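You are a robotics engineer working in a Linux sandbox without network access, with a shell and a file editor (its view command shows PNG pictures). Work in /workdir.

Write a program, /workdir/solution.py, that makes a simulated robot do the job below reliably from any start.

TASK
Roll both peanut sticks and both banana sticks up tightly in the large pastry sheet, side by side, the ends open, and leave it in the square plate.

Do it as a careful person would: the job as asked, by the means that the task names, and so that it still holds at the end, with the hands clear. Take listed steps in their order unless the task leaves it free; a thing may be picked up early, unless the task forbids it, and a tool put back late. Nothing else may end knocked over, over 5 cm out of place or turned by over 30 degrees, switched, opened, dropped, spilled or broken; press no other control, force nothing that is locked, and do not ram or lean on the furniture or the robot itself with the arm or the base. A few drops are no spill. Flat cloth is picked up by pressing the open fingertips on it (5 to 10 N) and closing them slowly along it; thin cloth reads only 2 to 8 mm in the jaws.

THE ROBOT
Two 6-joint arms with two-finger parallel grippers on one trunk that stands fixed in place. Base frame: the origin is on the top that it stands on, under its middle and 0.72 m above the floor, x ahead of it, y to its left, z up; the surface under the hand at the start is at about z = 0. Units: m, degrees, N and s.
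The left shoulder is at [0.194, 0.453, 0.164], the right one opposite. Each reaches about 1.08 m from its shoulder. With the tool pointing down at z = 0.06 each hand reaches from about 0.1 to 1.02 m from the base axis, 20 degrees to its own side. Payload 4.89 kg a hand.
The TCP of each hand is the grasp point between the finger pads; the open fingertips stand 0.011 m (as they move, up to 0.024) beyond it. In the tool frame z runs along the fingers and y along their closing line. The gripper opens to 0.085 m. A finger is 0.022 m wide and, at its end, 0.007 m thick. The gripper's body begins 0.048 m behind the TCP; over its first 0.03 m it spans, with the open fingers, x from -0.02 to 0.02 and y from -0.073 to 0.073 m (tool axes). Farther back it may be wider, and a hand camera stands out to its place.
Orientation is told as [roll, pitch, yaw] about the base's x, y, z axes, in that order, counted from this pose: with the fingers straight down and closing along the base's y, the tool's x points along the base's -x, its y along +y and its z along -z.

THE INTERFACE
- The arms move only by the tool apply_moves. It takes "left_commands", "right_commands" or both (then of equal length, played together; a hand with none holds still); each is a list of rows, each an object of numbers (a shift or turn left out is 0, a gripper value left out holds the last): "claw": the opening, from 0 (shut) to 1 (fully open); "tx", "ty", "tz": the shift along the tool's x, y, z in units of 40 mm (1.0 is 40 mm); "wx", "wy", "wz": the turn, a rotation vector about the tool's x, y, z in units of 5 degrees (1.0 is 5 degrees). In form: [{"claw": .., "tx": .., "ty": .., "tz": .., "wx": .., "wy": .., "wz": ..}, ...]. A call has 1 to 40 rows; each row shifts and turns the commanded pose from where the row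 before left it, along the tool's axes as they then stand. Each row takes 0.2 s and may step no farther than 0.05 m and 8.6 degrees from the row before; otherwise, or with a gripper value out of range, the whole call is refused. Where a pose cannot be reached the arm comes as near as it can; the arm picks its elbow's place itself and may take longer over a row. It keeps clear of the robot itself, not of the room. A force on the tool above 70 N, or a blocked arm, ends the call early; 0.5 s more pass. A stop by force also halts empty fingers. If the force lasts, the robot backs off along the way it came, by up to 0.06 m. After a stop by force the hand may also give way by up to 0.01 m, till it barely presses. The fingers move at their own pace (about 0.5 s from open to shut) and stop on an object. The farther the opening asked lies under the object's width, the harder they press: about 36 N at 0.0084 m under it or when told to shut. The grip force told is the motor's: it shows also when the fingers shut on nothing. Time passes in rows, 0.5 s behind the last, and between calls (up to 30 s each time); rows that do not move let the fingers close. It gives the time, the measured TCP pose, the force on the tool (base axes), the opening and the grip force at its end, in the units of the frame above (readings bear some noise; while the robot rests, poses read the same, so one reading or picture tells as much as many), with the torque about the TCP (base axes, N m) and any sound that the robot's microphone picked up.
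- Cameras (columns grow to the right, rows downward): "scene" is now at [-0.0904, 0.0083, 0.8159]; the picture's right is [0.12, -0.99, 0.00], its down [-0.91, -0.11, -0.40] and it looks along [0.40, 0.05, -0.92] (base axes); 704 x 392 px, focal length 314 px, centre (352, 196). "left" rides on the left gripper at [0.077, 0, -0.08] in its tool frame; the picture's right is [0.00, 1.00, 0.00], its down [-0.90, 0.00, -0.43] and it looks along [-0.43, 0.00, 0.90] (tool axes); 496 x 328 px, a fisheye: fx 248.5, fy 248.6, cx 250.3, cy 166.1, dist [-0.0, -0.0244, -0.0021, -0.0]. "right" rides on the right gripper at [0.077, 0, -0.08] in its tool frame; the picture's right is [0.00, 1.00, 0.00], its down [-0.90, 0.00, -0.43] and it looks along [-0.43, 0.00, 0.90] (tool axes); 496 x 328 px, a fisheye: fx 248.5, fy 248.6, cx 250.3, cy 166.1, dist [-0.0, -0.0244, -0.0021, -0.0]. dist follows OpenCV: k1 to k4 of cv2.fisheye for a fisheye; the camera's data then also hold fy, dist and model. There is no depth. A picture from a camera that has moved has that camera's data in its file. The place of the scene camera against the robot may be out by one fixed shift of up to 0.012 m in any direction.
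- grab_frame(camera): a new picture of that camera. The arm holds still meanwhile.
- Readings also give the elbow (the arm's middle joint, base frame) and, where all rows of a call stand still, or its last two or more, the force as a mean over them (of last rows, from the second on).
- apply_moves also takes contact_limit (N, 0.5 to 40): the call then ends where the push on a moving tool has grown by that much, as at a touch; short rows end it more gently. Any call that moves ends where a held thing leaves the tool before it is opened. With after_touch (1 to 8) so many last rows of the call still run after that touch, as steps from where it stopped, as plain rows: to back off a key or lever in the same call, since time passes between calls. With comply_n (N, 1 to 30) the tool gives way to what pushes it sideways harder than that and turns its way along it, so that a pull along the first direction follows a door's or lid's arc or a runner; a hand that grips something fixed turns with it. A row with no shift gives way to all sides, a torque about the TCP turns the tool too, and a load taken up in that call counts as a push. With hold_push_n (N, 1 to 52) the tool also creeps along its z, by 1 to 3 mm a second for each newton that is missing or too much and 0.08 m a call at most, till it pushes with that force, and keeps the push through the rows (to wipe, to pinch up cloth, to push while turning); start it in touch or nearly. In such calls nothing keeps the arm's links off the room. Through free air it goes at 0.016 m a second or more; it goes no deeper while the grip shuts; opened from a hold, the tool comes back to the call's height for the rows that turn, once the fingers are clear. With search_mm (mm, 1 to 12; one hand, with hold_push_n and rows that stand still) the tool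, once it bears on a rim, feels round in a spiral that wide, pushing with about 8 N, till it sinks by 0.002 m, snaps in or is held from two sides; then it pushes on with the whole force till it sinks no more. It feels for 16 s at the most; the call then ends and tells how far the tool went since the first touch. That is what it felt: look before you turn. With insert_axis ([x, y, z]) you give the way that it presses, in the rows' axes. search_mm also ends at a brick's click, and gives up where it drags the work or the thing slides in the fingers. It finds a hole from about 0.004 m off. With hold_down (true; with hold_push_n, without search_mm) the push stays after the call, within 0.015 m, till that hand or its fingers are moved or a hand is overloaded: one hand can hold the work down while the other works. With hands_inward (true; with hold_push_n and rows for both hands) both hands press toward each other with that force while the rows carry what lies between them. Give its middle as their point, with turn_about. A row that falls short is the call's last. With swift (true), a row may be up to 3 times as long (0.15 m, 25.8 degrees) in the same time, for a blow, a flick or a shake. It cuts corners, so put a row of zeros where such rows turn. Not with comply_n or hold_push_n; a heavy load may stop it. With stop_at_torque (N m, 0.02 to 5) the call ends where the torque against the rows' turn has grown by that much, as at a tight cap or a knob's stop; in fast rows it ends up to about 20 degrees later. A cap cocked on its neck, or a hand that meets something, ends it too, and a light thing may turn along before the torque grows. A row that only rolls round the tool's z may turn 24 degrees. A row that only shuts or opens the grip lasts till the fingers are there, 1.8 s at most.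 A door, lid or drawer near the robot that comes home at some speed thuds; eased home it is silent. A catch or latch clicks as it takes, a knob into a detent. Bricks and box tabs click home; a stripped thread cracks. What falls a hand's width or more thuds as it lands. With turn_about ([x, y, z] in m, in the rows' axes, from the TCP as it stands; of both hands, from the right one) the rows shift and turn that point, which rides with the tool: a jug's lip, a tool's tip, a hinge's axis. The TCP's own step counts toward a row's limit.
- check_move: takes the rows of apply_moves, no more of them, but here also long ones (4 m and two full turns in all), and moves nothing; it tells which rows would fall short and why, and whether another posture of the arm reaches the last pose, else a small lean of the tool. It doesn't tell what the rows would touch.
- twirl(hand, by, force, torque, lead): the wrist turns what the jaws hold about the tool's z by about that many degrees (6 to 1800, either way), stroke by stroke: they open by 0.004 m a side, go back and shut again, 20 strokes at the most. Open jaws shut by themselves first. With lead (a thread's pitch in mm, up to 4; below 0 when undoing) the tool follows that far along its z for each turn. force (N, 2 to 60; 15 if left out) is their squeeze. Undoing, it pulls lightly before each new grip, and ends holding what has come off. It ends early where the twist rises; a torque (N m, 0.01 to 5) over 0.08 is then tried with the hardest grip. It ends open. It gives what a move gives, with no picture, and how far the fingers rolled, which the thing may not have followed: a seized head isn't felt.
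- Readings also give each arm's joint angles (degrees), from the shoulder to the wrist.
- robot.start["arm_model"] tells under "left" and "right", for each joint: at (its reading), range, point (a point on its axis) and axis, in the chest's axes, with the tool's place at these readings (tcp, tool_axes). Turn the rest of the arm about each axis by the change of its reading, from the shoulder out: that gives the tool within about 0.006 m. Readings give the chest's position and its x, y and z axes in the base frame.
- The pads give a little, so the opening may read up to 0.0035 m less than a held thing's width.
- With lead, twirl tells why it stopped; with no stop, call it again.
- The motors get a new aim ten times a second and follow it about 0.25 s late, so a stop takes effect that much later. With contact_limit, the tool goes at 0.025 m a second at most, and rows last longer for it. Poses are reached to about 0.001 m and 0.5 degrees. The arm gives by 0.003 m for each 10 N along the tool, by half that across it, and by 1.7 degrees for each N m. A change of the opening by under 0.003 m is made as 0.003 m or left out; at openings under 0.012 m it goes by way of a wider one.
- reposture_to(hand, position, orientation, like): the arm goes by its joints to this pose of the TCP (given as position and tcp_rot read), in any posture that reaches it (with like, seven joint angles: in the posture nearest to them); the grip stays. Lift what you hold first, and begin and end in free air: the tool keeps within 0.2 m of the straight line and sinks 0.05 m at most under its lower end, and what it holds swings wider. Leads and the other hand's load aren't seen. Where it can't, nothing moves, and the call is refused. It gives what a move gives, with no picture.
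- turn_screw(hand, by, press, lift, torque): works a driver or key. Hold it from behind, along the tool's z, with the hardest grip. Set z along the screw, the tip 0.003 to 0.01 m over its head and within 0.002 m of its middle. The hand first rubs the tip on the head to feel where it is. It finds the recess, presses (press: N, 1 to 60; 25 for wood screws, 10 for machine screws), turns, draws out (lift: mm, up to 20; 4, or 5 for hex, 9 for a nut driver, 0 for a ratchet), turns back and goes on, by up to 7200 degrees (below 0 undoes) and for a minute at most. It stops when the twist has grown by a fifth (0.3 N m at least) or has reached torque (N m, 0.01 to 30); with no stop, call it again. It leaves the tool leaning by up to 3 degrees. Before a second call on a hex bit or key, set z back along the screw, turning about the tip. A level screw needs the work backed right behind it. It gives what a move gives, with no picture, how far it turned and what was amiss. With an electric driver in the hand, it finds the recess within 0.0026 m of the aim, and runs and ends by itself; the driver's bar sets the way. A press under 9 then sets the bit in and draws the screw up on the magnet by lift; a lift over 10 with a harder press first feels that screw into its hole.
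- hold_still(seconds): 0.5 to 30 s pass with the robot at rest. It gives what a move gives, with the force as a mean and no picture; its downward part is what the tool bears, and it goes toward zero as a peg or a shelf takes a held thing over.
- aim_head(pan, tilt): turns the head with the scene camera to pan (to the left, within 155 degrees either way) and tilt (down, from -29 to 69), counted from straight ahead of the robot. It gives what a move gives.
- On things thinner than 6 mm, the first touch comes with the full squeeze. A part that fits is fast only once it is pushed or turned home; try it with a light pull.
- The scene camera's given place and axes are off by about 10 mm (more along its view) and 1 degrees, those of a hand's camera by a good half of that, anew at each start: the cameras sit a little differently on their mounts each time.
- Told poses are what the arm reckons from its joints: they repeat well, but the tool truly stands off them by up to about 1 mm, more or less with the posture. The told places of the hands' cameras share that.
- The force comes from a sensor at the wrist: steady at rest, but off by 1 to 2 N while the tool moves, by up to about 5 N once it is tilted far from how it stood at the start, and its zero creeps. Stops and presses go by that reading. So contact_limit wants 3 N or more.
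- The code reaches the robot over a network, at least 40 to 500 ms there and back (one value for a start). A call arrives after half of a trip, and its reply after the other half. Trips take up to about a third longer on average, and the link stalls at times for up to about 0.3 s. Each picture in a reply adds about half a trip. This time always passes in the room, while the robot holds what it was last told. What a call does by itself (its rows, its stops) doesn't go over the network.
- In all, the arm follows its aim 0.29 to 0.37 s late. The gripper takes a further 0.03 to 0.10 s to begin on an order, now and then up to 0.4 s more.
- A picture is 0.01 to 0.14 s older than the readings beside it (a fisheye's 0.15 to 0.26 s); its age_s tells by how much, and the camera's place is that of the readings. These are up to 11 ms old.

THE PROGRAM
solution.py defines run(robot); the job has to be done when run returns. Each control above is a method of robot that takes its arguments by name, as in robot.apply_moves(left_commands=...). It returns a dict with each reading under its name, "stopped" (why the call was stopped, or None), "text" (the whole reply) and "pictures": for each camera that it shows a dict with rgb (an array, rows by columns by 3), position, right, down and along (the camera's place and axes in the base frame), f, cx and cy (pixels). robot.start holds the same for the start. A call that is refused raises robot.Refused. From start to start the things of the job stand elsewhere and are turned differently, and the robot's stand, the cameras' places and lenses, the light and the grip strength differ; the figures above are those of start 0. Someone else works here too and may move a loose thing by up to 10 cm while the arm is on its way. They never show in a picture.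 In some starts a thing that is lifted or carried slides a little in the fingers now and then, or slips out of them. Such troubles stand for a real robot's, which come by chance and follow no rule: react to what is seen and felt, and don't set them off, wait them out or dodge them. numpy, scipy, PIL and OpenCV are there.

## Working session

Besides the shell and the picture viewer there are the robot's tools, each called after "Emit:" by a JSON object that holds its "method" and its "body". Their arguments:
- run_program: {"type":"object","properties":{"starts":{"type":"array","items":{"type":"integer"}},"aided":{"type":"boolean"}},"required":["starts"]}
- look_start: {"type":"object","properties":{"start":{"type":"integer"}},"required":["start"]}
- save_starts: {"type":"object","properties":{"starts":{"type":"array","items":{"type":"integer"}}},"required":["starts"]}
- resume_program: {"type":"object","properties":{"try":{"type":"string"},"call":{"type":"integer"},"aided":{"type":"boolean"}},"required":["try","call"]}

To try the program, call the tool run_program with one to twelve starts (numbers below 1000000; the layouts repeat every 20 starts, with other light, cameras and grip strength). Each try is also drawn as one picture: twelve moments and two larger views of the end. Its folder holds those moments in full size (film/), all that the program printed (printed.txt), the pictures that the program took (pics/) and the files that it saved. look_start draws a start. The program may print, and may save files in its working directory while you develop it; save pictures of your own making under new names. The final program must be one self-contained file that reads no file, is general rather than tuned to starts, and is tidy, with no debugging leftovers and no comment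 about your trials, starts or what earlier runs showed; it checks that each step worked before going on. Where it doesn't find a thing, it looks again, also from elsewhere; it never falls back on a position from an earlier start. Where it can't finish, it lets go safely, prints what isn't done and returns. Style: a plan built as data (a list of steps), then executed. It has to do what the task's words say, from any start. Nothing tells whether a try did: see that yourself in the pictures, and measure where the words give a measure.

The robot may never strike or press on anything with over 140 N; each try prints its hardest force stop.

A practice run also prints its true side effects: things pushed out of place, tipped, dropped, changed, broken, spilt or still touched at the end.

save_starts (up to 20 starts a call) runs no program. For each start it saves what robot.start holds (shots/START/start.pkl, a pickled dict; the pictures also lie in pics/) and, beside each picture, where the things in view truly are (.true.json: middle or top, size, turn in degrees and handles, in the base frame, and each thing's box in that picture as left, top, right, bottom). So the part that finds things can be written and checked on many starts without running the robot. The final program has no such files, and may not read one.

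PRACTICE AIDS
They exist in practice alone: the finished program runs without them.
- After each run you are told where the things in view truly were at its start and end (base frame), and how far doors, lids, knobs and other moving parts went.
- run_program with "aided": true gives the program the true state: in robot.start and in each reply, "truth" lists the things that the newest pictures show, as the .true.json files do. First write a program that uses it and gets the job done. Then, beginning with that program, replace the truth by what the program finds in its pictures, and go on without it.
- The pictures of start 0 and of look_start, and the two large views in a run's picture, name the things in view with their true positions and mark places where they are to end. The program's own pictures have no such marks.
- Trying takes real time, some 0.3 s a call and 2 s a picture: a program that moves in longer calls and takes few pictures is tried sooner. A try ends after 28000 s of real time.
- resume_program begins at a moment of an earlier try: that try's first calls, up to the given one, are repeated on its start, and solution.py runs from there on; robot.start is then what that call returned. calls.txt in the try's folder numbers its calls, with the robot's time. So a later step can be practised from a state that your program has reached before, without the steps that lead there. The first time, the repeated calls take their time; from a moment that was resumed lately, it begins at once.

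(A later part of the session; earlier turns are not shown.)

Emit:
{"method": "run_program", "body": {"starts": [402,408,416,417,422,435], "aided": true}}

```text
start 402: the program ran to its end; ended at 235 s after 147 calls; force stops 0; side effects: none; picture: runs/050_start402/film.png
truly, at the start (base frame, m): plate top [0.48, -0.201, 0.004], turned 90.0 degrees; large pastry sheet middle [0.248, 0.0, 0.008], its own corners [[0.149, 0.063, 0.008], [0.149, -0.062, 0.008], [0.347, -0.062, 0.008], [0.347, 0.063, 0.008]], 100% lying open; peanut stick middle [0.244, 0.286, 0.012], turned 3.0 degrees; peanut stick middle [0.246, 0.245, 0.012], turned 3.0 degrees; banana stick middle [0.248, 0.204, 0.012], turned 3.0 degrees; banana stick middle [0.251, 0.163, 0.012], turned 3.0 degrees; wide bowl middle [0.462, 0.023, 0.041], turned 90.0 degrees; pastry wrapper middle [0.483, 0.01, 0.011], its own corners [[0.51, -0.009, 0.022], [0.496, 0.035, 0.009], [0.455, 0.027, 0.008], [0.466, -0.011, 0.01]], 100% lying open; pastry wrapper middle [0.462, 0.014, 0.01], its own corners [[0.491, 0.004, 0.012], [0.475, 0.04, 0.008], [0.436, 0.027, 0.006], [0.453, -0.016, 0.01]], 100% lying open; pastry wrapper middle [0.469, 0.016, 0.01], its own corners [[0.505, 0.012, 0.014], [0.477, 0.047, 0.006], [0.435, 0.021, 0.006], [0.457, -0.016, 0.01]], 100% lying open; pastry wrapper middle [0.466, 0.003, 0.009], its own corners [[0.494, -0.014, 0.015], [0.487, 0.025, 0.008], [0.439, 0.019, 0.005], [0.443, -0.019, 0.01]], 100% lying open; pastry wrapper middle [0.48, 0.016, 0.009], its own corners [[0.514, -0.002, 0.023], [0.493, 0.041, 0.008], [0.448, 0.034, 0.006], [0.462, -0.008, 0.008]], 100% lying open; pastry wrapper middle [0.462, 0.018, 0.009], its own corners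 [[0.487, 0.001, 0.011], [0.484, 0.044, 0.006], [0.439, 0.032, 0.006], [0.437, -0.007, 0.006]], 100% lying open; pastry wrapper middle [0.475, -0.001, 0.008], its own corners [[0.499, -0.017, 0.019], [0.501, 0.021, 0.006], [0.445, 0.015, 0.005], [0.454, -0.022, 0.01]], 100% lying open; pastry wrapper middle [0.484, 0.023, 0.008], its own corners [[0.517, 0.007, 0.022], [0.499, 0.046, 0.011], [0.452, 0.038, 0.006], [0.464, -0.001, 0.008]], 100% lying open; pastry wrapper middle [0.498, 0.038, 0.01], its own corners [[0.517, 0.018, 0.02], [0.508, 0.061, 0.027], [0.481, 0.057, 0.004], [0.481, 0.012, 0.004]], 93% lying open
truly, at the end (base frame, m): plate top [0.48, -0.201, 0.004], turned 90.0 degrees; large pastry sheet middle [0.474, -0.205, 0.024], its own corners [[0.505, -0.262, 0.034], [0.419, -0.18, 0.032], [0.443, -0.146, 0.029], [0.53, -0.235, 0.026]], 23% lying open; peanut stick middle [0.48, -0.203, 0.013], turned -44.0 degrees; peanut stick middle [0.467, -0.213, 0.013], turned -44.0 degrees; banana stick middle [0.467, -0.213, 0.029], turned -44.0 degrees; square plate middle [0.48, -0.201, 0.018], turned 90.0 degrees; peanut roll middle [0.514, -0.165, 0.009], turned 123.0 degrees; peanut roll middle [0.521, -0.154, 0.009], turned 123.0 degrees; peanut roll middle [0.53, -0.147, 0.009], turned 123.0 degrees; peanut roll middle [0.538, -0.141, 0.011], turned 126.0 degrees; wide bowl middle [0.462, 0.023, 0.041], turned 90.0 degrees; pastry wrapper middle [0.462, 0.014, 0.01], its own corners [[0.491, 0.004, 0.012], [0.475, 0.04, 0.008], [0.436, 0.027, 0.006], [0.453, -0.016, 0.01]], 100% lying open; pastry wrapper middle [0.469, 0.016, 0.01], its own corners [[0.505, 0.012, 0.014], [0.477, 0.047, 0.006], [0.435, 0.021, 0.006], [0.457, -0.016, 0.01]], 100%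 lying open; pastry wrapper middle [0.483, 0.01, 0.011], its own corners [[0.51, -0.009, 0.022], [0.496, 0.035, 0.009], [0.455, 0.027, 0.008], [0.466, -0.011, 0.01]], 100% lying open; pastry wrapper middle [0.48, 0.016, 0.009], its own corners [[0.514, -0.002, 0.023], [0.493, 0.041, 0.008], [0.448, 0.034, 0.006], [0.462, -0.008, 0.008]], 100% lying open; pastry wrapper middle [0.484, 0.023, 0.008], its own corners [[0.517, 0.007, 0.022], [0.499, 0.046, 0.011], [0.452, 0.038, 0.006], [0.464, -0.001, 0.008]], 100% lying open
The roll lies in the plate.

start 408: the program ran to its end; ended at 235 s after 141 calls; force stops 0; side effects: none; picture: runs/050_start408/film.png
truly, at the start (base frame, m): plate top [0.48, -0.151, 0.004], turned 90.0 degrees; large pastry sheet middle [0.246, 0.063, 0.008], its own corners [[0.151, 0.132, 0.008], [0.143, 0.007, 0.008], [0.341, -0.005, 0.008], [0.348, 0.12, 0.008]], 100% lying open; peanut stick middle [0.243, 0.344, 0.012], turned 0.0 degrees; peanut stick middle [0.243, 0.303, 0.012], turned 0.0 degrees; banana stick middle [0.243, 0.262, 0.012], turned 0.0 degrees; banana stick middle [0.243, 0.221, 0.012], turned 0.0 degrees; wide bowl middle [0.462, 0.073, 0.041], turned 90.0 degrees; pastry wrapper middle [0.462, 0.064, 0.01], its own corners [[0.491, 0.054, 0.012], [0.475, 0.09, 0.008], [0.436, 0.077, 0.006], [0.453, 0.034, 0.01]], 100% lying open; pastry wrapper middle [0.469, 0.066, 0.01], its own corners [[0.505, 0.062, 0.014], [0.477, 0.097, 0.006], [0.435, 0.071, 0.006], [0.457, 0.034, 0.01]], 100% lying open; pastry wrapper middle [0.483, 0.06, 0.011], its own corners [[0.51, 0.041, 0.022], [0.496, 0.085, 0.009], [0.455, 0.077, 0.008], [0.466, 0.039, 0.01]], 100% lying open; pastry wrapper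 middle [0.462, 0.068, 0.009], its own corners [[0.487, 0.051, 0.011], [0.484, 0.094, 0.006], [0.439, 0.082, 0.006], [0.437, 0.043, 0.006]], 100% lying open; pastry wrapper middle [0.48, 0.066, 0.009], its own corners [[0.514, 0.048, 0.023], [0.493, 0.091, 0.008], [0.448, 0.084, 0.006], [0.462, 0.042, 0.008]], 100% lying open; pastry wrapper middle [0.498, 0.088, 0.01], its own corners [[0.517, 0.068, 0.02], [0.508, 0.111, 0.027], [0.481, 0.107, 0.004], [0.481, 0.062, 0.004]], 93% lying open; pastry wrapper middle [0.484, 0.073, 0.008], its own corners [[0.517, 0.057, 0.022], [0.499, 0.096, 0.011], [0.452, 0.088, 0.006], [0.464, 0.049, 0.008]], 100% lying open; pastry wrapper middle [0.466, 0.053, 0.009], its own corners [[0.494, 0.036, 0.015], [0.487, 0.075, 0.008], [0.439, 0.069, 0.005], [0.443, 0.031, 0.01]], 100% lying open; pastry wrapper middle [0.481, 0.077, 0.007], its own corners [[0.516, 0.066, 0.02], [0.495, 0.106, 0.012], [0.445, 0.085, 0.005], [0.463, 0.05, 0.008]], 100% lying open
truly, at the end (base frame, m): plate top [0.479, -0.151, 0.004], turned 90.0 degrees; large pastry sheet middle [0.477, -0.149, 0.023], its own corners [[0.51, -0.204, 0.037], [0.425, -0.117, 0.037], [0.449, -0.091, 0.012], [0.533, -0.18, 0.012]], 26% lying open; peanut stick middle [0.478, -0.146, 0.013], turned -46.0 degrees; peanut stick middle [0.466, -0.157, 0.013], turned -46.0 degrees; banana stick middle [0.478, -0.146, 0.029], turned -46.0 degrees; banana stick middle [0.466, -0.157, 0.029], turned -46.0 degrees; square plate middle [0.479, -0.151, 0.018], turned 90.0 degrees; peanut roll middle [0.514, -0.115, 0.009], turned 123.0 degrees; peanut roll middle [0.521, -0.104, 0.009], turned 123.0 degrees; peanut roll middle [0.53, -0.097, 0.009], turned 123.0 degrees;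 peanut roll middle [0.538, -0.091, 0.011], turned 126.0 degrees; wide bowl middle [0.462, 0.073, 0.041], turned 90.0 degrees; pastry wrapper middle [0.462, 0.064, 0.01], its own corners [[0.491, 0.054, 0.012], [0.475, 0.09, 0.008], [0.436, 0.077, 0.006], [0.453, 0.034, 0.01]], 100% lying open; pastry wrapper middle [0.469, 0.066, 0.01], its own corners [[0.505, 0.062, 0.014], [0.477, 0.097, 0.006], [0.435, 0.071, 0.006], [0.457, 0.034, 0.01]], 100% lying open; pastry wrapper middle [0.483, 0.06, 0.011], its own corners [[0.51, 0.041, 0.022], [0.496, 0.085, 0.009], [0.455, 0.077, 0.008], [0.466, 0.039, 0.01]], 100% lying open; pastry wrapper middle [0.48, 0.066, 0.009], its own corners [[0.514, 0.048, 0.023], [0.493, 0.091, 0.008], [0.448, 0.084, 0.006], [0.462, 0.042, 0.008]], 100% lying open
The roll lies in the plate.

start 416: the program ran to its end; ended at 207 s after 138 calls; force stops 0; side effects: none; picture: runs/050_start416/film.png
truly, at the start (base frame, m): plate top [0.48, -0.201, 0.004], turned 90.0 degrees; large pastry sheet middle [0.256, 0.012, 0.008], its own corners [[0.163, 0.084, 0.008], [0.151, -0.041, 0.008], [0.348, -0.06, 0.008], [0.36, 0.064, 0.008]], 100% lying open; peanut stick middle [0.243, 0.294, 0.012], turned 0.0 degrees; peanut stick middle [0.243, 0.253, 0.012], turned 0.0 degrees; banana stick middle [0.243, 0.212, 0.012], turned 0.0 degrees; banana stick middle [0.243, 0.171, 0.012], turned 0.0 degrees; wide bowl middle [0.462, 0.023, 0.041], turned 90.0 degrees; pastry wrapper middle [0.483, 0.01, 0.011], its own corners [[0.51, -0.009, 0.022], [0.496, 0.035, 0.009], [0.455, 0.027, 0.008], [0.466, -0.011, 0.01]], 100% lying open; pastry wrapper middle [0.462, 0.014, 0.01], its own corners [[0.491, 0.004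, 0.012], [0.475, 0.04, 0.008], [0.436, 0.027, 0.006], [0.453, -0.016, 0.01]], 100% lying open; pastry wrapper middle [0.469, 0.016, 0.01], its own corners [[0.505, 0.012, 0.014], [0.477, 0.047, 0.006], [0.435, 0.021, 0.006], [0.457, -0.016, 0.01]], 100% lying open; pastry wrapper middle [0.466, 0.003, 0.009], its own corners [[0.494, -0.014, 0.015], [0.487, 0.025, 0.008], [0.439, 0.019, 0.005], [0.443, -0.019, 0.01]], 100% lying open; pastry wrapper middle [0.48, 0.016, 0.009], its own corners [[0.514, -0.002, 0.023], [0.493, 0.041, 0.008], [0.448, 0.034, 0.006], [0.462, -0.008, 0.008]], 100% lying open; pastry wrapper middle [0.462, 0.018, 0.009], its own corners [[0.487, 0.001, 0.011], [0.484, 0.044, 0.006], [0.439, 0.032, 0.006], [0.437, -0.007, 0.006]], 100% lying open; pastry wrapper middle [0.475, -0.001, 0.008], its own corners [[0.499, -0.017, 0.019], [0.501, 0.021, 0.006], [0.445, 0.015, 0.005], [0.454, -0.022, 0.01]], 100% lying open; pastry wrapper middle [0.484, 0.023, 0.008], its own corners [[0.517, 0.007, 0.022], [0.499, 0.046, 0.011], [0.452, 0.038, 0.006], [0.464, -0.001, 0.008]], 100% lying open; pastry wrapper middle [0.498, 0.038, 0.01], its own corners [[0.517, 0.018, 0.02], [0.508, 0.061, 0.027], [0.481, 0.057, 0.004], [0.481, 0.012, 0.004]], 93% lying open
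truly, at the end (base frame, m): plate top [0.479, -0.201, 0.004], turned 90.0 degrees; large pastry sheet middle [0.477, -0.2, 0.022], its own corners [[0.508, -0.249, 0.037], [0.432, -0.159, 0.039], [0.453, -0.14, 0.022], [0.535, -0.232, 0.026]], 28% lying open; peanut stick middle [0.479, -0.199, 0.013], turned -47.0 degrees; peanut stick middle [0.467, -0.21, 0.013], turned -47.0 degrees; banana stick middle [0.465, -0.208, 0.029], turned -47.0 degrees; square plate middle [0.48, -0.201, 0.018], turned 90.0 degrees; peanut roll middle [0.514, -0.165, 0.009], turned 123.0 degrees; peanut roll middle [0.521, -0.154, 0.009], turned 123.0 degrees; peanut roll middle [0.53, -0.147, 0.009], turned 123.0 degrees; peanut roll middle [0.538, -0.141, 0.011], turned 126.0 degrees; wide bowl middle [0.462, 0.023, 0.041], turned 90.0 degrees; pastry wrapper middle [0.462, 0.014, 0.01], its own corners [[0.491, 0.004, 0.012], [0.475, 0.04, 0.008], [0.436, 0.027, 0.006], [0.453, -0.016, 0.01]], 100% lying open; pastry wrapper middle [0.483, 0.01, 0.011], its own corners [[0.51, -0.009, 0.022], [0.496, 0.035, 0.009], [0.455, 0.027, 0.008], [0.466, -0.011, 0.01]], 100% lying open; pastry wrapper middle [0.469, 0.016, 0.01], its own corners [[0.505, 0.012, 0.014], [0.477, 0.047, 0.006], [0.435, 0.021, 0.006], [0.457, -0.016, 0.01]], 100% lying open; pastry wrapper middle [0.462, 0.018, 0.009], its own corners [[0.487, 0.001, 0.011], [0.484, 0.044, 0.006], [0.439, 0.032, 0.006], [0.437, -0.007, 0.006]], 100% lying open; pastry wrapper middle [0.48, 0.016, 0.009], its own corners [[0.514, -0.002, 0.023], [0.493, 0.041, 0.008], [0.448, 0.034, 0.006], [0.462, -0.008, 0.008]], 100% lying open
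The roll lies in the plate.

start 417: the program ran to its end; ended at 195 s after 139 calls; force stops 0; side effects: none; picture: runs/050_start417/film.png
truly, at the start (base frame, m): plate top [0.48, -0.201, 0.004], turned 90.0 degrees; large pastry sheet middle [0.249, 0.003, 0.008], its own corners [[0.152, 0.07, 0.008], [0.147, -0.055, 0.008], [0.345, -0.063, 0.008], [0.35, 0.062, 0.008]], 100% lying open; peanut stick middle [0.243, 0.294, 0.012], turned 0.0 degrees; peanut stick middle [0.243, 0.253, 0.012], turned 0.0 degrees; banana stick middle [0.243, 0.212, 0.012], turned 0.0 degrees; banana stick middle [0.243, 0.171, 0.012], turned 0.0 degrees; wide bowl middle [0.462, 0.023, 0.041], turned 90.0 degrees; pastry wrapper middle [0.483, 0.01, 0.011], its own corners [[0.51, -0.009, 0.022], [0.496, 0.035, 0.009], [0.455, 0.027, 0.008], [0.466, -0.011, 0.01]], 100% lying open; pastry wrapper middle [0.462, 0.014, 0.01], its own corners [[0.491, 0.004, 0.012], [0.475, 0.04, 0.008], [0.436, 0.027, 0.006], [0.453, -0.016, 0.01]], 100% lying open; pastry wrapper middle [0.469, 0.016, 0.01], its own corners [[0.505, 0.012, 0.014], [0.477, 0.047, 0.006], [0.435, 0.021, 0.006], [0.457, -0.016, 0.01]], 100% lying open; pastry wrapper middle [0.48, 0.016, 0.009], its own corners [[0.514, -0.002, 0.023], [0.493, 0.041, 0.008], [0.448, 0.034, 0.006], [0.462, -0.008, 0.008]], 100% lying open; pastry wrapper middle [0.466, 0.003, 0.009], its own corners [[0.494, -0.014, 0.015], [0.487, 0.025, 0.008], [0.439, 0.019, 0.005], [0.443, -0.019, 0.01]], 100% lying open; pastry wrapper middle [0.462, 0.018, 0.009], its own corners [[0.487, 0.001, 0.011], [0.484, 0.044, 0.006], [0.439, 0.032, 0.006], [0.437, -0.007, 0.006]], 100% lying open; pastry wrapper middle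 [0.484, 0.023, 0.008], its own corners [[0.517, 0.007, 0.022], [0.499, 0.046, 0.011], [0.452, 0.038, 0.006], [0.464, -0.001, 0.008]], 100% lying open; pastry wrapper middle [0.475, -0.001, 0.008], its own corners [[0.499, -0.017, 0.019], [0.501, 0.021, 0.006], [0.445, 0.015, 0.005], [0.454, -0.022, 0.01]], 100% lying open; pastry wrapper middle [0.498, 0.038, 0.01], its own corners [[0.517, 0.018, 0.02], [0.508, 0.061, 0.027], [0.481, 0.057, 0.004], [0.481, 0.012, 0.004]], 93% lying open
truly, at the end (base frame, m): plate top [0.479, -0.201, 0.004], turned 90.0 degrees; large pastry sheet middle [0.477, -0.199, 0.022], its own corners [[0.512, -0.25, 0.037], [0.429, -0.162, 0.038], [0.45, -0.139, 0.015], [0.535, -0.23, 0.014]], 25% lying open; peanut stick middle [0.478, -0.197, 0.013], turned -46.0 degrees; peanut stick middle [0.465, -0.208, 0.013], turned -46.0 degrees; banana stick middle [0.465, -0.208, 0.029], turned -47.0 degrees; square plate middle [0.48, -0.201, 0.018], turned 90.0 degrees; peanut roll middle [0.514, -0.165, 0.009], turned 123.0 degrees; peanut roll middle [0.521, -0.154, 0.009], turned 123.0 degrees; peanut roll middle [0.53, -0.147, 0.009], turned 123.0 degrees; peanut roll middle [0.538, -0.141, 0.011], turned 126.0 degrees; wide bowl middle [0.462, 0.023, 0.041], turned 90.0 degrees; pastry wrapper middle [0.462, 0.014, 0.01], its own corners [[0.491, 0.004, 0.012], [0.475, 0.04, 0.008], [0.436, 0.027, 0.006], [0.453, -0.016, 0.01]], 100% lying open; pastry wrapper middle [0.483, 0.01, 0.011], its own corners [[0.51, -0.009, 0.022], [0.496, 0.035, 0.009], [0.455, 0.027, 0.008], [0.466, -0.011, 0.01]], 100% lying open; pastry wrapper middle [0.469, 0.016, 0.01], its own corners [[0.505, 0.012, 0.014], [0.477, 0.047, 0.006], [0.435, 0.021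, 0.006], [0.457, -0.016, 0.01]], 100% lying open; pastry wrapper middle [0.462, 0.018, 0.009], its own corners [[0.487, 0.001, 0.011], [0.484, 0.044, 0.006], [0.439, 0.032, 0.006], [0.437, -0.007, 0.006]], 100% lying open; pastry wrapper middle [0.48, 0.016, 0.009], its own corners [[0.514, -0.002, 0.023], [0.493, 0.041, 0.008], [0.448, 0.034, 0.006], [0.462, -0.008, 0.008]], 100% lying open
The roll lies in the plate.

start 422: the program ran to its end; ended at 215 s after 146 calls; force stops 0; side effects: none; picture: runs/050_start422/film.png
truly, at the start (base frame, m): plate top [0.48, -0.201, 0.004], turned 90.0 degrees; large pastry sheet middle [0.248, 0.0, 0.008], its own corners [[0.149, 0.063, 0.008], [0.149, -0.062, 0.008], [0.347, -0.062, 0.008], [0.347, 0.063, 0.008]], 100% lying open; peanut stick middle [0.244, 0.286, 0.012], turned 3.0 degrees; peanut stick middle [0.246, 0.245, 0.012], turned 3.0 degrees; banana stick middle [0.248, 0.204, 0.012], turned 3.0 degrees; banana stick middle [0.251, 0.163, 0.012], turned 3.0 degrees; wide bowl middle [0.462, 0.023, 0.041], turned 90.0 degrees; pastry wrapper middle [0.462, 0.014, 0.01], its own corners [[0.491, 0.004, 0.012], [0.475, 0.04, 0.008], [0.436, 0.027, 0.006], [0.453, -0.016, 0.01]], 100% lying open; pastry wrapper middle [0.483, 0.01, 0.011], its own corners [[0.51, -0.009, 0.022], [0.496, 0.035, 0.009], [0.455, 0.027, 0.008], [0.466, -0.011, 0.01]], 100% lying open; pastry wrapper middle [0.469, 0.016, 0.01], its own corners [[0.505, 0.012, 0.014], [0.477, 0.047, 0.006], [0.435, 0.021, 0.006], [0.457, -0.016, 0.01]], 100% lying open; pastry wrapper middle [0.48, 0.016, 0.009], its own corners [[0.514, -0.002, 0.023], [0.493, 0.041, 0.008], [0.448, 0.034, 0.006], [0.462, -0.008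, 0.008]], 100% lying open; pastry wrapper middle [0.462, 0.018, 0.009], its own corners [[0.487, 0.001, 0.011], [0.484, 0.044, 0.006], [0.439, 0.032, 0.006], [0.437, -0.007, 0.006]], 100% lying open; pastry wrapper middle [0.498, 0.038, 0.01], its own corners [[0.517, 0.018, 0.02], [0.508, 0.061, 0.027], [0.481, 0.057, 0.004], [0.481, 0.012, 0.004]], 93% lying open; pastry wrapper middle [0.484, 0.023, 0.008], its own corners [[0.517, 0.007, 0.022], [0.499, 0.046, 0.011], [0.452, 0.038, 0.006], [0.464, -0.001, 0.008]], 100% lying open; pastry wrapper middle [0.466, 0.003, 0.009], its own corners [[0.494, -0.014, 0.015], [0.487, 0.025, 0.008], [0.439, 0.019, 0.005], [0.443, -0.019, 0.01]], 100% lying open; pastry wrapper middle [0.481, 0.027, 0.007], its own corners [[0.516, 0.016, 0.02], [0.495, 0.056, 0.012], [0.445, 0.035, 0.005], [0.463, 0.0, 0.008]], 100% lying open
truly, at the end (base frame, m): plate top [0.48, -0.201, 0.004], turned 90.0 degrees; large pastry sheet middle [0.478, -0.202, 0.024], its own corners [[0.509, -0.258, 0.037], [0.423, -0.172, 0.034], [0.453, -0.139, 0.017], [0.534, -0.234, 0.013]], 25% lying open; peanut stick middle [0.482, -0.201, 0.013], turned -45.0 degrees; peanut stick middle [0.47, -0.212, 0.013], turned -45.0 degrees; square plate middle [0.48, -0.201, 0.018], turned 90.0 degrees; peanut roll middle [0.514, -0.165, 0.009], turned 123.0 degrees; peanut roll middle [0.521, -0.154, 0.009], turned 123.0 degrees; peanut roll middle [0.53, -0.147, 0.009], turned 123.0 degrees; peanut roll middle [0.538, -0.141, 0.011], turned 126.0 degrees; pastry wrapper middle [0.475, -0.001, 0.008], its own corners [[0.499, -0.017, 0.019], [0.501, 0.021, 0.006], [0.445, 0.015, 0.005], [0.454, -0.022, 0.01]], 100% lying open; wide bowl middle [0.462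, 0.023, 0.041], turned 90.0 degrees; pastry wrapper middle [0.462, 0.014, 0.01], its own corners [[0.491, 0.004, 0.012], [0.475, 0.04, 0.008], [0.436, 0.027, 0.006], [0.453, -0.016, 0.01]], 100% lying open; pastry wrapper middle [0.483, 0.01, 0.011], its own corners [[0.51, -0.009, 0.022], [0.496, 0.035, 0.009], [0.455, 0.027, 0.008], [0.466, -0.011, 0.01]], 100% lying open; pastry wrapper middle [0.469, 0.016, 0.01], its own corners [[0.505, 0.012, 0.014], [0.477, 0.047, 0.006], [0.435, 0.021, 0.006], [0.457, -0.016, 0.01]], 100% lying open; pastry wrapper middle [0.48, 0.016, 0.009], its own corners [[0.514, -0.002, 0.023], [0.493, 0.041, 0.008], [0.448, 0.034, 0.006], [0.462, -0.008, 0.008]], 100% lying open; pastry wrapper middle [0.484, 0.023, 0.008], its own corners [[0.517, 0.007, 0.022], [0.499, 0.046, 0.011], [0.452, 0.038, 0.006], [0.464, -0.001, 0.008]], 100% lying open
The roll lies in the plate.

start 435: the program ran to its end; ended at 231 s after 164 calls; force stops 0; side effects: none; picture: runs/050_start435/film.png
truly, at the start (base frame, m): plate top [0.48, -0.201, 0.004], turned 90.0 degrees; large pastry sheet middle [0.235, -0.013, 0.008], its own corners [[0.158, 0.075, 0.008], [0.122, -0.045, 0.008], [0.312, -0.102, 0.008], [0.348, 0.018, 0.008]], 100% lying open; peanut stick middle [0.243, 0.294, 0.012], turned 0.0 degrees; peanut stick middle [0.243, 0.253, 0.012], turned 0.0 degrees; banana stick middle [0.243, 0.212, 0.012], turned 0.0 degrees; banana stick middle [0.243, 0.171, 0.012], turned 0.0 degrees; wide bowl middle [0.462, 0.023, 0.041], turned 90.0 degrees; pastry wrapper middle [0.498, 0.038, 0.01], its own corners [[0.517, 0.018, 0.02], [0.508, 0.061, 0.027], [0.481, 0.057, 0.004], [0.481, 0.012, 0.004]],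 93% lying open; pastry wrapper middle [0.483, 0.01, 0.011], its own corners [[0.51, -0.009, 0.022], [0.496, 0.035, 0.009], [0.455, 0.027, 0.008], [0.466, -0.011, 0.01]], 100% lying open; peanut roll middle [0.619, 0.031, 0.009], turned 106.0 degrees; pastry wrapper middle [0.48, 0.016, 0.009], its own corners [[0.514, -0.002, 0.023], [0.493, 0.041, 0.008], [0.448, 0.034, 0.006], [0.462, -0.008, 0.008]], 100% lying open; pastry wrapper middle [0.484, 0.023, 0.008], its own corners [[0.517, 0.007, 0.022], [0.499, 0.046, 0.011], [0.452, 0.038, 0.006], [0.464, -0.001, 0.008]], 100% lying open; pastry wrapper middle [0.475, -0.001, 0.008], its own corners [[0.499, -0.017, 0.019], [0.501, 0.021, 0.006], [0.445, 0.015, 0.005], [0.454, -0.022, 0.01]], 100% lying open; pastry wrapper middle [0.469, 0.016, 0.01], its own corners [[0.505, 0.012, 0.014], [0.477, 0.047, 0.006], [0.435, 0.021, 0.006], [0.457, -0.016, 0.01]], 100% lying open; pastry wrapper middle [0.481, 0.027, 0.007], its own corners [[0.516, 0.016, 0.02], [0.495, 0.056, 0.012], [0.445, 0.035, 0.005], [0.463, 0.0, 0.008]], 100% lying open; pastry wrapper middle [0.466, 0.003, 0.009], its own corners [[0.494, -0.014, 0.015], [0.487, 0.025, 0.008], [0.439, 0.019, 0.005], [0.443, -0.019, 0.01]], 100% lying open
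truly, at the end (base frame, m): plate top [0.479, -0.201, 0.004], turned 90.0 degrees; large pastry sheet middle [0.478, -0.204, 0.019], its own corners [[0.537, -0.24, 0.015], [0.453, -0.165, 0.037], [0.457, -0.139, 0.016], [0.536, -0.228, 0.012]], 30% lying open; peanut stick middle [0.47, -0.213, 0.013], turned -45.0 degrees; square plate middle [0.479, -0.201, 0.018], turned 90.0 degrees; peanut roll middle [0.514, -0.165, 0.009], turned 123.0 degrees; peanut roll middle [0.521, -0.154, 0.009], turned 123.0 degrees; peanut roll middle [0.53, -0.147, 0.009], turned 123.0 degrees; peanut roll middle [0.538, -0.141, 0.011], turned 126.0 degrees; pastry wrapper middle [0.475, -0.001, 0.008], its own corners [[0.499, -0.017, 0.019], [0.501, 0.021, 0.006], [0.445, 0.015, 0.005], [0.454, -0.022, 0.01]], 100% lying open; wide bowl middle [0.462, 0.023, 0.041], turned 90.0 degrees; pastry wrapper middle [0.462, 0.014, 0.01], its own corners [[0.491, 0.004, 0.012], [0.475, 0.04, 0.008], [0.436, 0.027, 0.006], [0.453, -0.016, 0.01]], 100% lying open; pastry wrapper middle [0.483, 0.01, 0.011], its own corners [[0.51, -0.009, 0.022], [0.496, 0.035, 0.009], [0.455, 0.027, 0.008], [0.466, -0.011, 0.01]], 100% lying open; pastry wrapper middle [0.469, 0.016, 0.01], its own corners [[0.505, 0.012, 0.014], [0.477, 0.047, 0.006], [0.435, 0.021, 0.006], [0.457, -0.016, 0.01]], 100% lying open; pastry wrapper middle [0.48, 0.016, 0.009], its own corners [[0.514, -0.002, 0.023], [0.493, 0.041, 0.008], [0.448, 0.034, 0.006], [0.462, -0.008, 0.008]], 100% lying open; pastry wrapper middle [0.484, 0.023, 0.008], its own corners [[0.517, 0.007, 0.022], [0.499, 0.046, 0.011], [0.452, 0.038, 0.006], [0.464, -0.001, 0.008]], 100% lying open; pastry wrapper middle [0.481, 0.027, 0.007], its own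 corners [[0.516, 0.016, 0.02], [0.495, 0.056, 0.012], [0.445, 0.035, 0.005], [0.463, 0.0, 0.008]], 100% lying open
Could not wind the inner flap round the sticks: the inner flap does not lie over the sticks.
Could not wind the inner flap round the sticks: the inner flap does not lie over the sticks.
Could not wind the inner flap round the sticks: the inner flap does not lie over the sticks.
The roll lies in the plate.
```

```bash
cd /workdir; python3 dev/sum.py runs/050_*
```

```text
## runs/050_start402 slides 4 regrips 6 ['] slide_sheet l3 t=84.0 p=[246.4  17.   61.3] r=[-0.2, -0.1, -0.2] F=[0.0, -0.2, -0.2] ', 'The roll lies in the plate.']
   v117_clos sticks [[0,8,-8],[-2,-8,-8],[0,8,8],[-2,-8,8]] corners [[-17,13],[-21,9],[24,10],[26,11]]
   v133_serv sticks [[3,8,-8],[0,-8,-8],[2,8,8],[-1,-9,8]] corners [[-16,14],[-16,11],[23,7],[20,4]]
   v139_serv sticks [[2,8,-9],[-1,-8,-9],[2,8,8],[-2,-9,9]] corners [[-17,14],[-16,12],[24,6],[19,6]]
   v144_serv sticks [[2,8,-8],[0,-8,-8],[2,8,8],[0,-8,8]] corners [[-17,13],[-18,11],[23,8],[20,5]]
## runs/050_start408 slides 3 regrips 4 ['The roll lies in the plate.']
   v111_clos sticks [[-3,9,-8],[-3,-9,-8],[-3,9,8],[-2,-8,8]] corners [[-13,15],[-13,15],[34,-1],[32,-2]]
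   v127_serv sticks [[-3,9,-8],[-3,-9,-8],[-3,9,8],[-2,-9,8]] corners [[-8,16],[-8,16],[29,-6],[25,-9]]
   v133_serv sticks [[-3,9,-8],[-2,-8,-8],[-4,8,8],[-2,-8,8]] corners [[-9,16],[-11,16],[26,-6],[24,-6]]
   v138_serv sticks [[-2,8,-8],[-3,-8,-8],[-2,8,8],[-3,-8,8]] corners [[-9,16],[-10,16],[25,-9],[24,-9]]
## runs/050_start416 slides 3 regrips 4 ['The roll lies in the plate.']
   v108_clos sticks [[1,8,-8],[1,-8,-8],[-1,9,8],[-1,-8,8]] corners [[-17,14],[-15,14],[28,8],[27,8]]
   v124_serv sticks [[2,9,-8],[1,-9,-8],[0,8,8],[0,-9,8]] corners [[-4,18],[1,19],[27,2],[26,3]]
   v130_serv sticks [[1,9,-8],[1,-8,-8],[-1,8,8],[-2,-9,8]] corners [[-4,16],[1,18],[28,-2],[23,2]]
   v135_serv sticks [[1,8,-8],[1,-8,-8],[-1,8,8],[-2,-8,8]] corners [[-5,16],[1,18],[29,1],[27,5]]
## runs/050_start417 slides 3 regrips 4 ['The roll lies in the plate.']
   v109_clos sticks [[-1,8,-8],[-1,-8,-8],[-1,8,8],[-1,-9,8]] corners [[-15,15],[-12,15],[32,0],[31,1]]
   v125_serv sticks [[-1,9,-8],[-1,-9,-8],[-1,9,8],[-1,-9,8]] corners [[-3,16],[-5,15],[26,-6],[26,-8]]
   v131_serv sticks [[0,8,-9],[-2,-8,-8],[0,8,8],[-2,-8,8]] corners [[-4,16],[-1,18],[28,-9],[22,-10]]
   v136_serv sticks [[-1,8,-8],[-2,-8,-8],[-1,8,8],[-2,-8,8]] corners [[-4,16],[-2,17],[29,-6],[27,-7]]
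## runs/050_start422 slides 3 regrips 4 ['The roll lies in the plate.']
   v116_clos sticks [[2,8,-8],[2,-9,-8],[3,8,8],[3,-8,8]] corners [[-15,16],[-16,14],[31,2],[32,3]]
   v132_serv sticks [[1,8,-8],[1,-8,-8],[2,8,8],[2,-8,8]] corners [[-12,16],[-12,13],[30,-5],[24,-8]]
   v138_serv sticks [[1,8,-9],[1,-8,-8],[2,8,8],[2,-8,8]] corners [[-13,15],[-13,15],[29,-8],[20,-10]]
   v143_serv sticks [[2,8,-8],[1,-8,-8],[3,8,8],[2,-9,8]] corners [[-13,16],[-13,13],[32,-4],[22,-8]]
## runs/050_start435 slides 2 regrips 4 ['Could not wind the inner flap round the sticks: the inner flap does not lie over the st', 'Could not wind the inner flap round the sticks: the inner flap does not lie over the st', 'Could not wind the inner flap round the sticks: the inner flap does not lie over the st', 'The roll lies in the plate.']
   v134_clos sticks [[4,8,-8],[-6,-9,-8],[1,9,9],[-6,-9,8]] corners [[9,1],[7,18],[37,14],[27,-1]]
   v150_serv sticks [[9,9,-8],[-6,-8,-8],[5,8,9],[-6,-9,8]] corners [[16,-1],[11,17],[24,-9],[23,-9]]
   v156_serv sticks [[11,8,-10],[-5,-8,-10],[5,8,9],[-6,-8,10]] corners [[24,3],[12,20],[30,-3],[27,-7]]
   v161_serv sticks [[11,8,-8],[-4,-8,-8],[4,8,9],[-7,-8,8]] corners [[20,-6],[13,16],[35,-5],[28,-9]]
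```

```bash
cd /workdir; wc -l dev/s/*.py; cat dev/s/a_base.py
```

```text
   10 dev/s/_resume.py
  105 dev/s/a_base.py
  305 dev/s/b_vision.py
  169 dev/s/c_hand.py
  550 dev/s/d_job.py
   74 dev/s/hook.py
   16 dev/s/x1.py
 1229 total
"""Roll two peanut sticks and two banana sticks up in a pastry sheet and leave the roll in the plate.

The left hand does the work and finds things with its own camera. It lays the sheet so that one end
hangs over the board's edge, crimps a lip into the other, piles the four sticks side by side across
it, winds both ends round them and carries the roll to the plate.

Lengths are in mm, angles in degrees and forces in N; places are given in the base frame.
"""
import re
from collections import namedtuple
from functools import partial
from itertools import combinations_with_replacement, product

import cv2
import numpy as np
from scipy.optimize import least_squares
from scipy.spatial.transform import Rotation

UP = np.array([0.0, 0.0, 1.0])
POINTING_DOWN = np.diag([-1.0, 1.0, -1.0])
OPEN = 85.0
HEAD_ASIDE = {'pan': 60, 'tilt': 60}

SHEET_LENGTH, STICK_LENGTH, STICK_WIDTH = 198.0, 95.0, 16.0
STICK_GRIP = {'peanut': 15.5, 'banana': 15.0}  # opening for each stick at which the jaws hold it gently
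STICK_SIGHT = 12.0  # height of the part of a stick that a camera sees from above
FLOOR, BOARD, SHEET, RIM = 4.0, 8.0, 9.0, 34.0  # heights: tray's and plate's floor, board, sheet, plate's rim
PILE_TOP = SHEET + 2 * STICK_WIDTH
OVERHANG = 11.5  # of the sheet over the board's edge, enough to get a finger under it
LIP = 14.5  # width of the lip that is crimped into the sheet
LIP_LOSS = 9.0  # by which the standing lip makes the sheet look shorter, at the most
INNER_FLAP = 72.0  # goes up one side of the pile and over its top
WIPE = 25.0  # distance from the roll's middle at which a finger wipes the outer flap down
LOOSE = 38.0  # opening that folds the pastry to the sticks but does not press them
WIDEST_ROLL = 56.0  # a wider one has come open


class Failed(Exception):
    """A step could not be done."""


# ---------------------------------------------------------------------------------------- geometry

def sin(angle):
    return np.sin(np.radians(angle))


def cos(angle):
    return np.cos(np.radians(angle))


def heading(yaw):
    return np.array([cos(yaw), sin(yaw), 0.0])


def bearing(vector):
    return np.degrees(np.arctan2(vector[1], vector[0]))


def nearest(angle, to, period=180):
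    """The angle that equals the given one, but for whole periods, and lies nearest to another."""
    return to + (angle - to + period / 2) % period - period / 2


def raised(point, z):
    return np.array([point[0], point[1], z], float)


def apart(a, b):
    return np.hypot(a[0] - b[0], a[1] - b[1])


def turn(axis, angle):
    return Rotation.from_rotvec(np.asarray(axis, float) * np.radians(angle)).as_matrix()


class Box(namedtuple('Box', 'centre yaw length width')):
    """A level rectangle whose length runs along its yaw."""

    def local(self, points):
        """Coordinates of the points along and across the box."""
        offset = np.asarray(points)[..., :2] - self.centre[:2]
        return offset @ heading(self.yaw)[:2], offset @ heading(self.yaw + 90)[:2]

    def point(self, along, across=0.0):
        return self.centre + heading(self.yaw) * along + heading(self.yaw + 90) * across

    def outside(self, points):
        """How far the points lie outside the outline; below zero within it."""
        along, across = self.local(points)
        return np.maximum(abs(along) - self.length / 2, abs(across) - self.width / 2)

    def facing(self, yaw):
        """The same rectangle, with that side as its length which runs nearest to the yaw."""
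        new = nearest(self.yaw, yaw, 90)
        if round((new - self.yaw) / 90) % 2:
            return Box(self.centre, new, self.width, self.length)
        return self._replace(yaw=new)


def box_around(points, z):
    centre, (length, width), yaw = cv2.minAreaRect(np.float32(points[:, :2]))
    box = Box(raised(centre, z), yaw, length, width)
    return box if length >= width else box.facing(yaw + 90)
```

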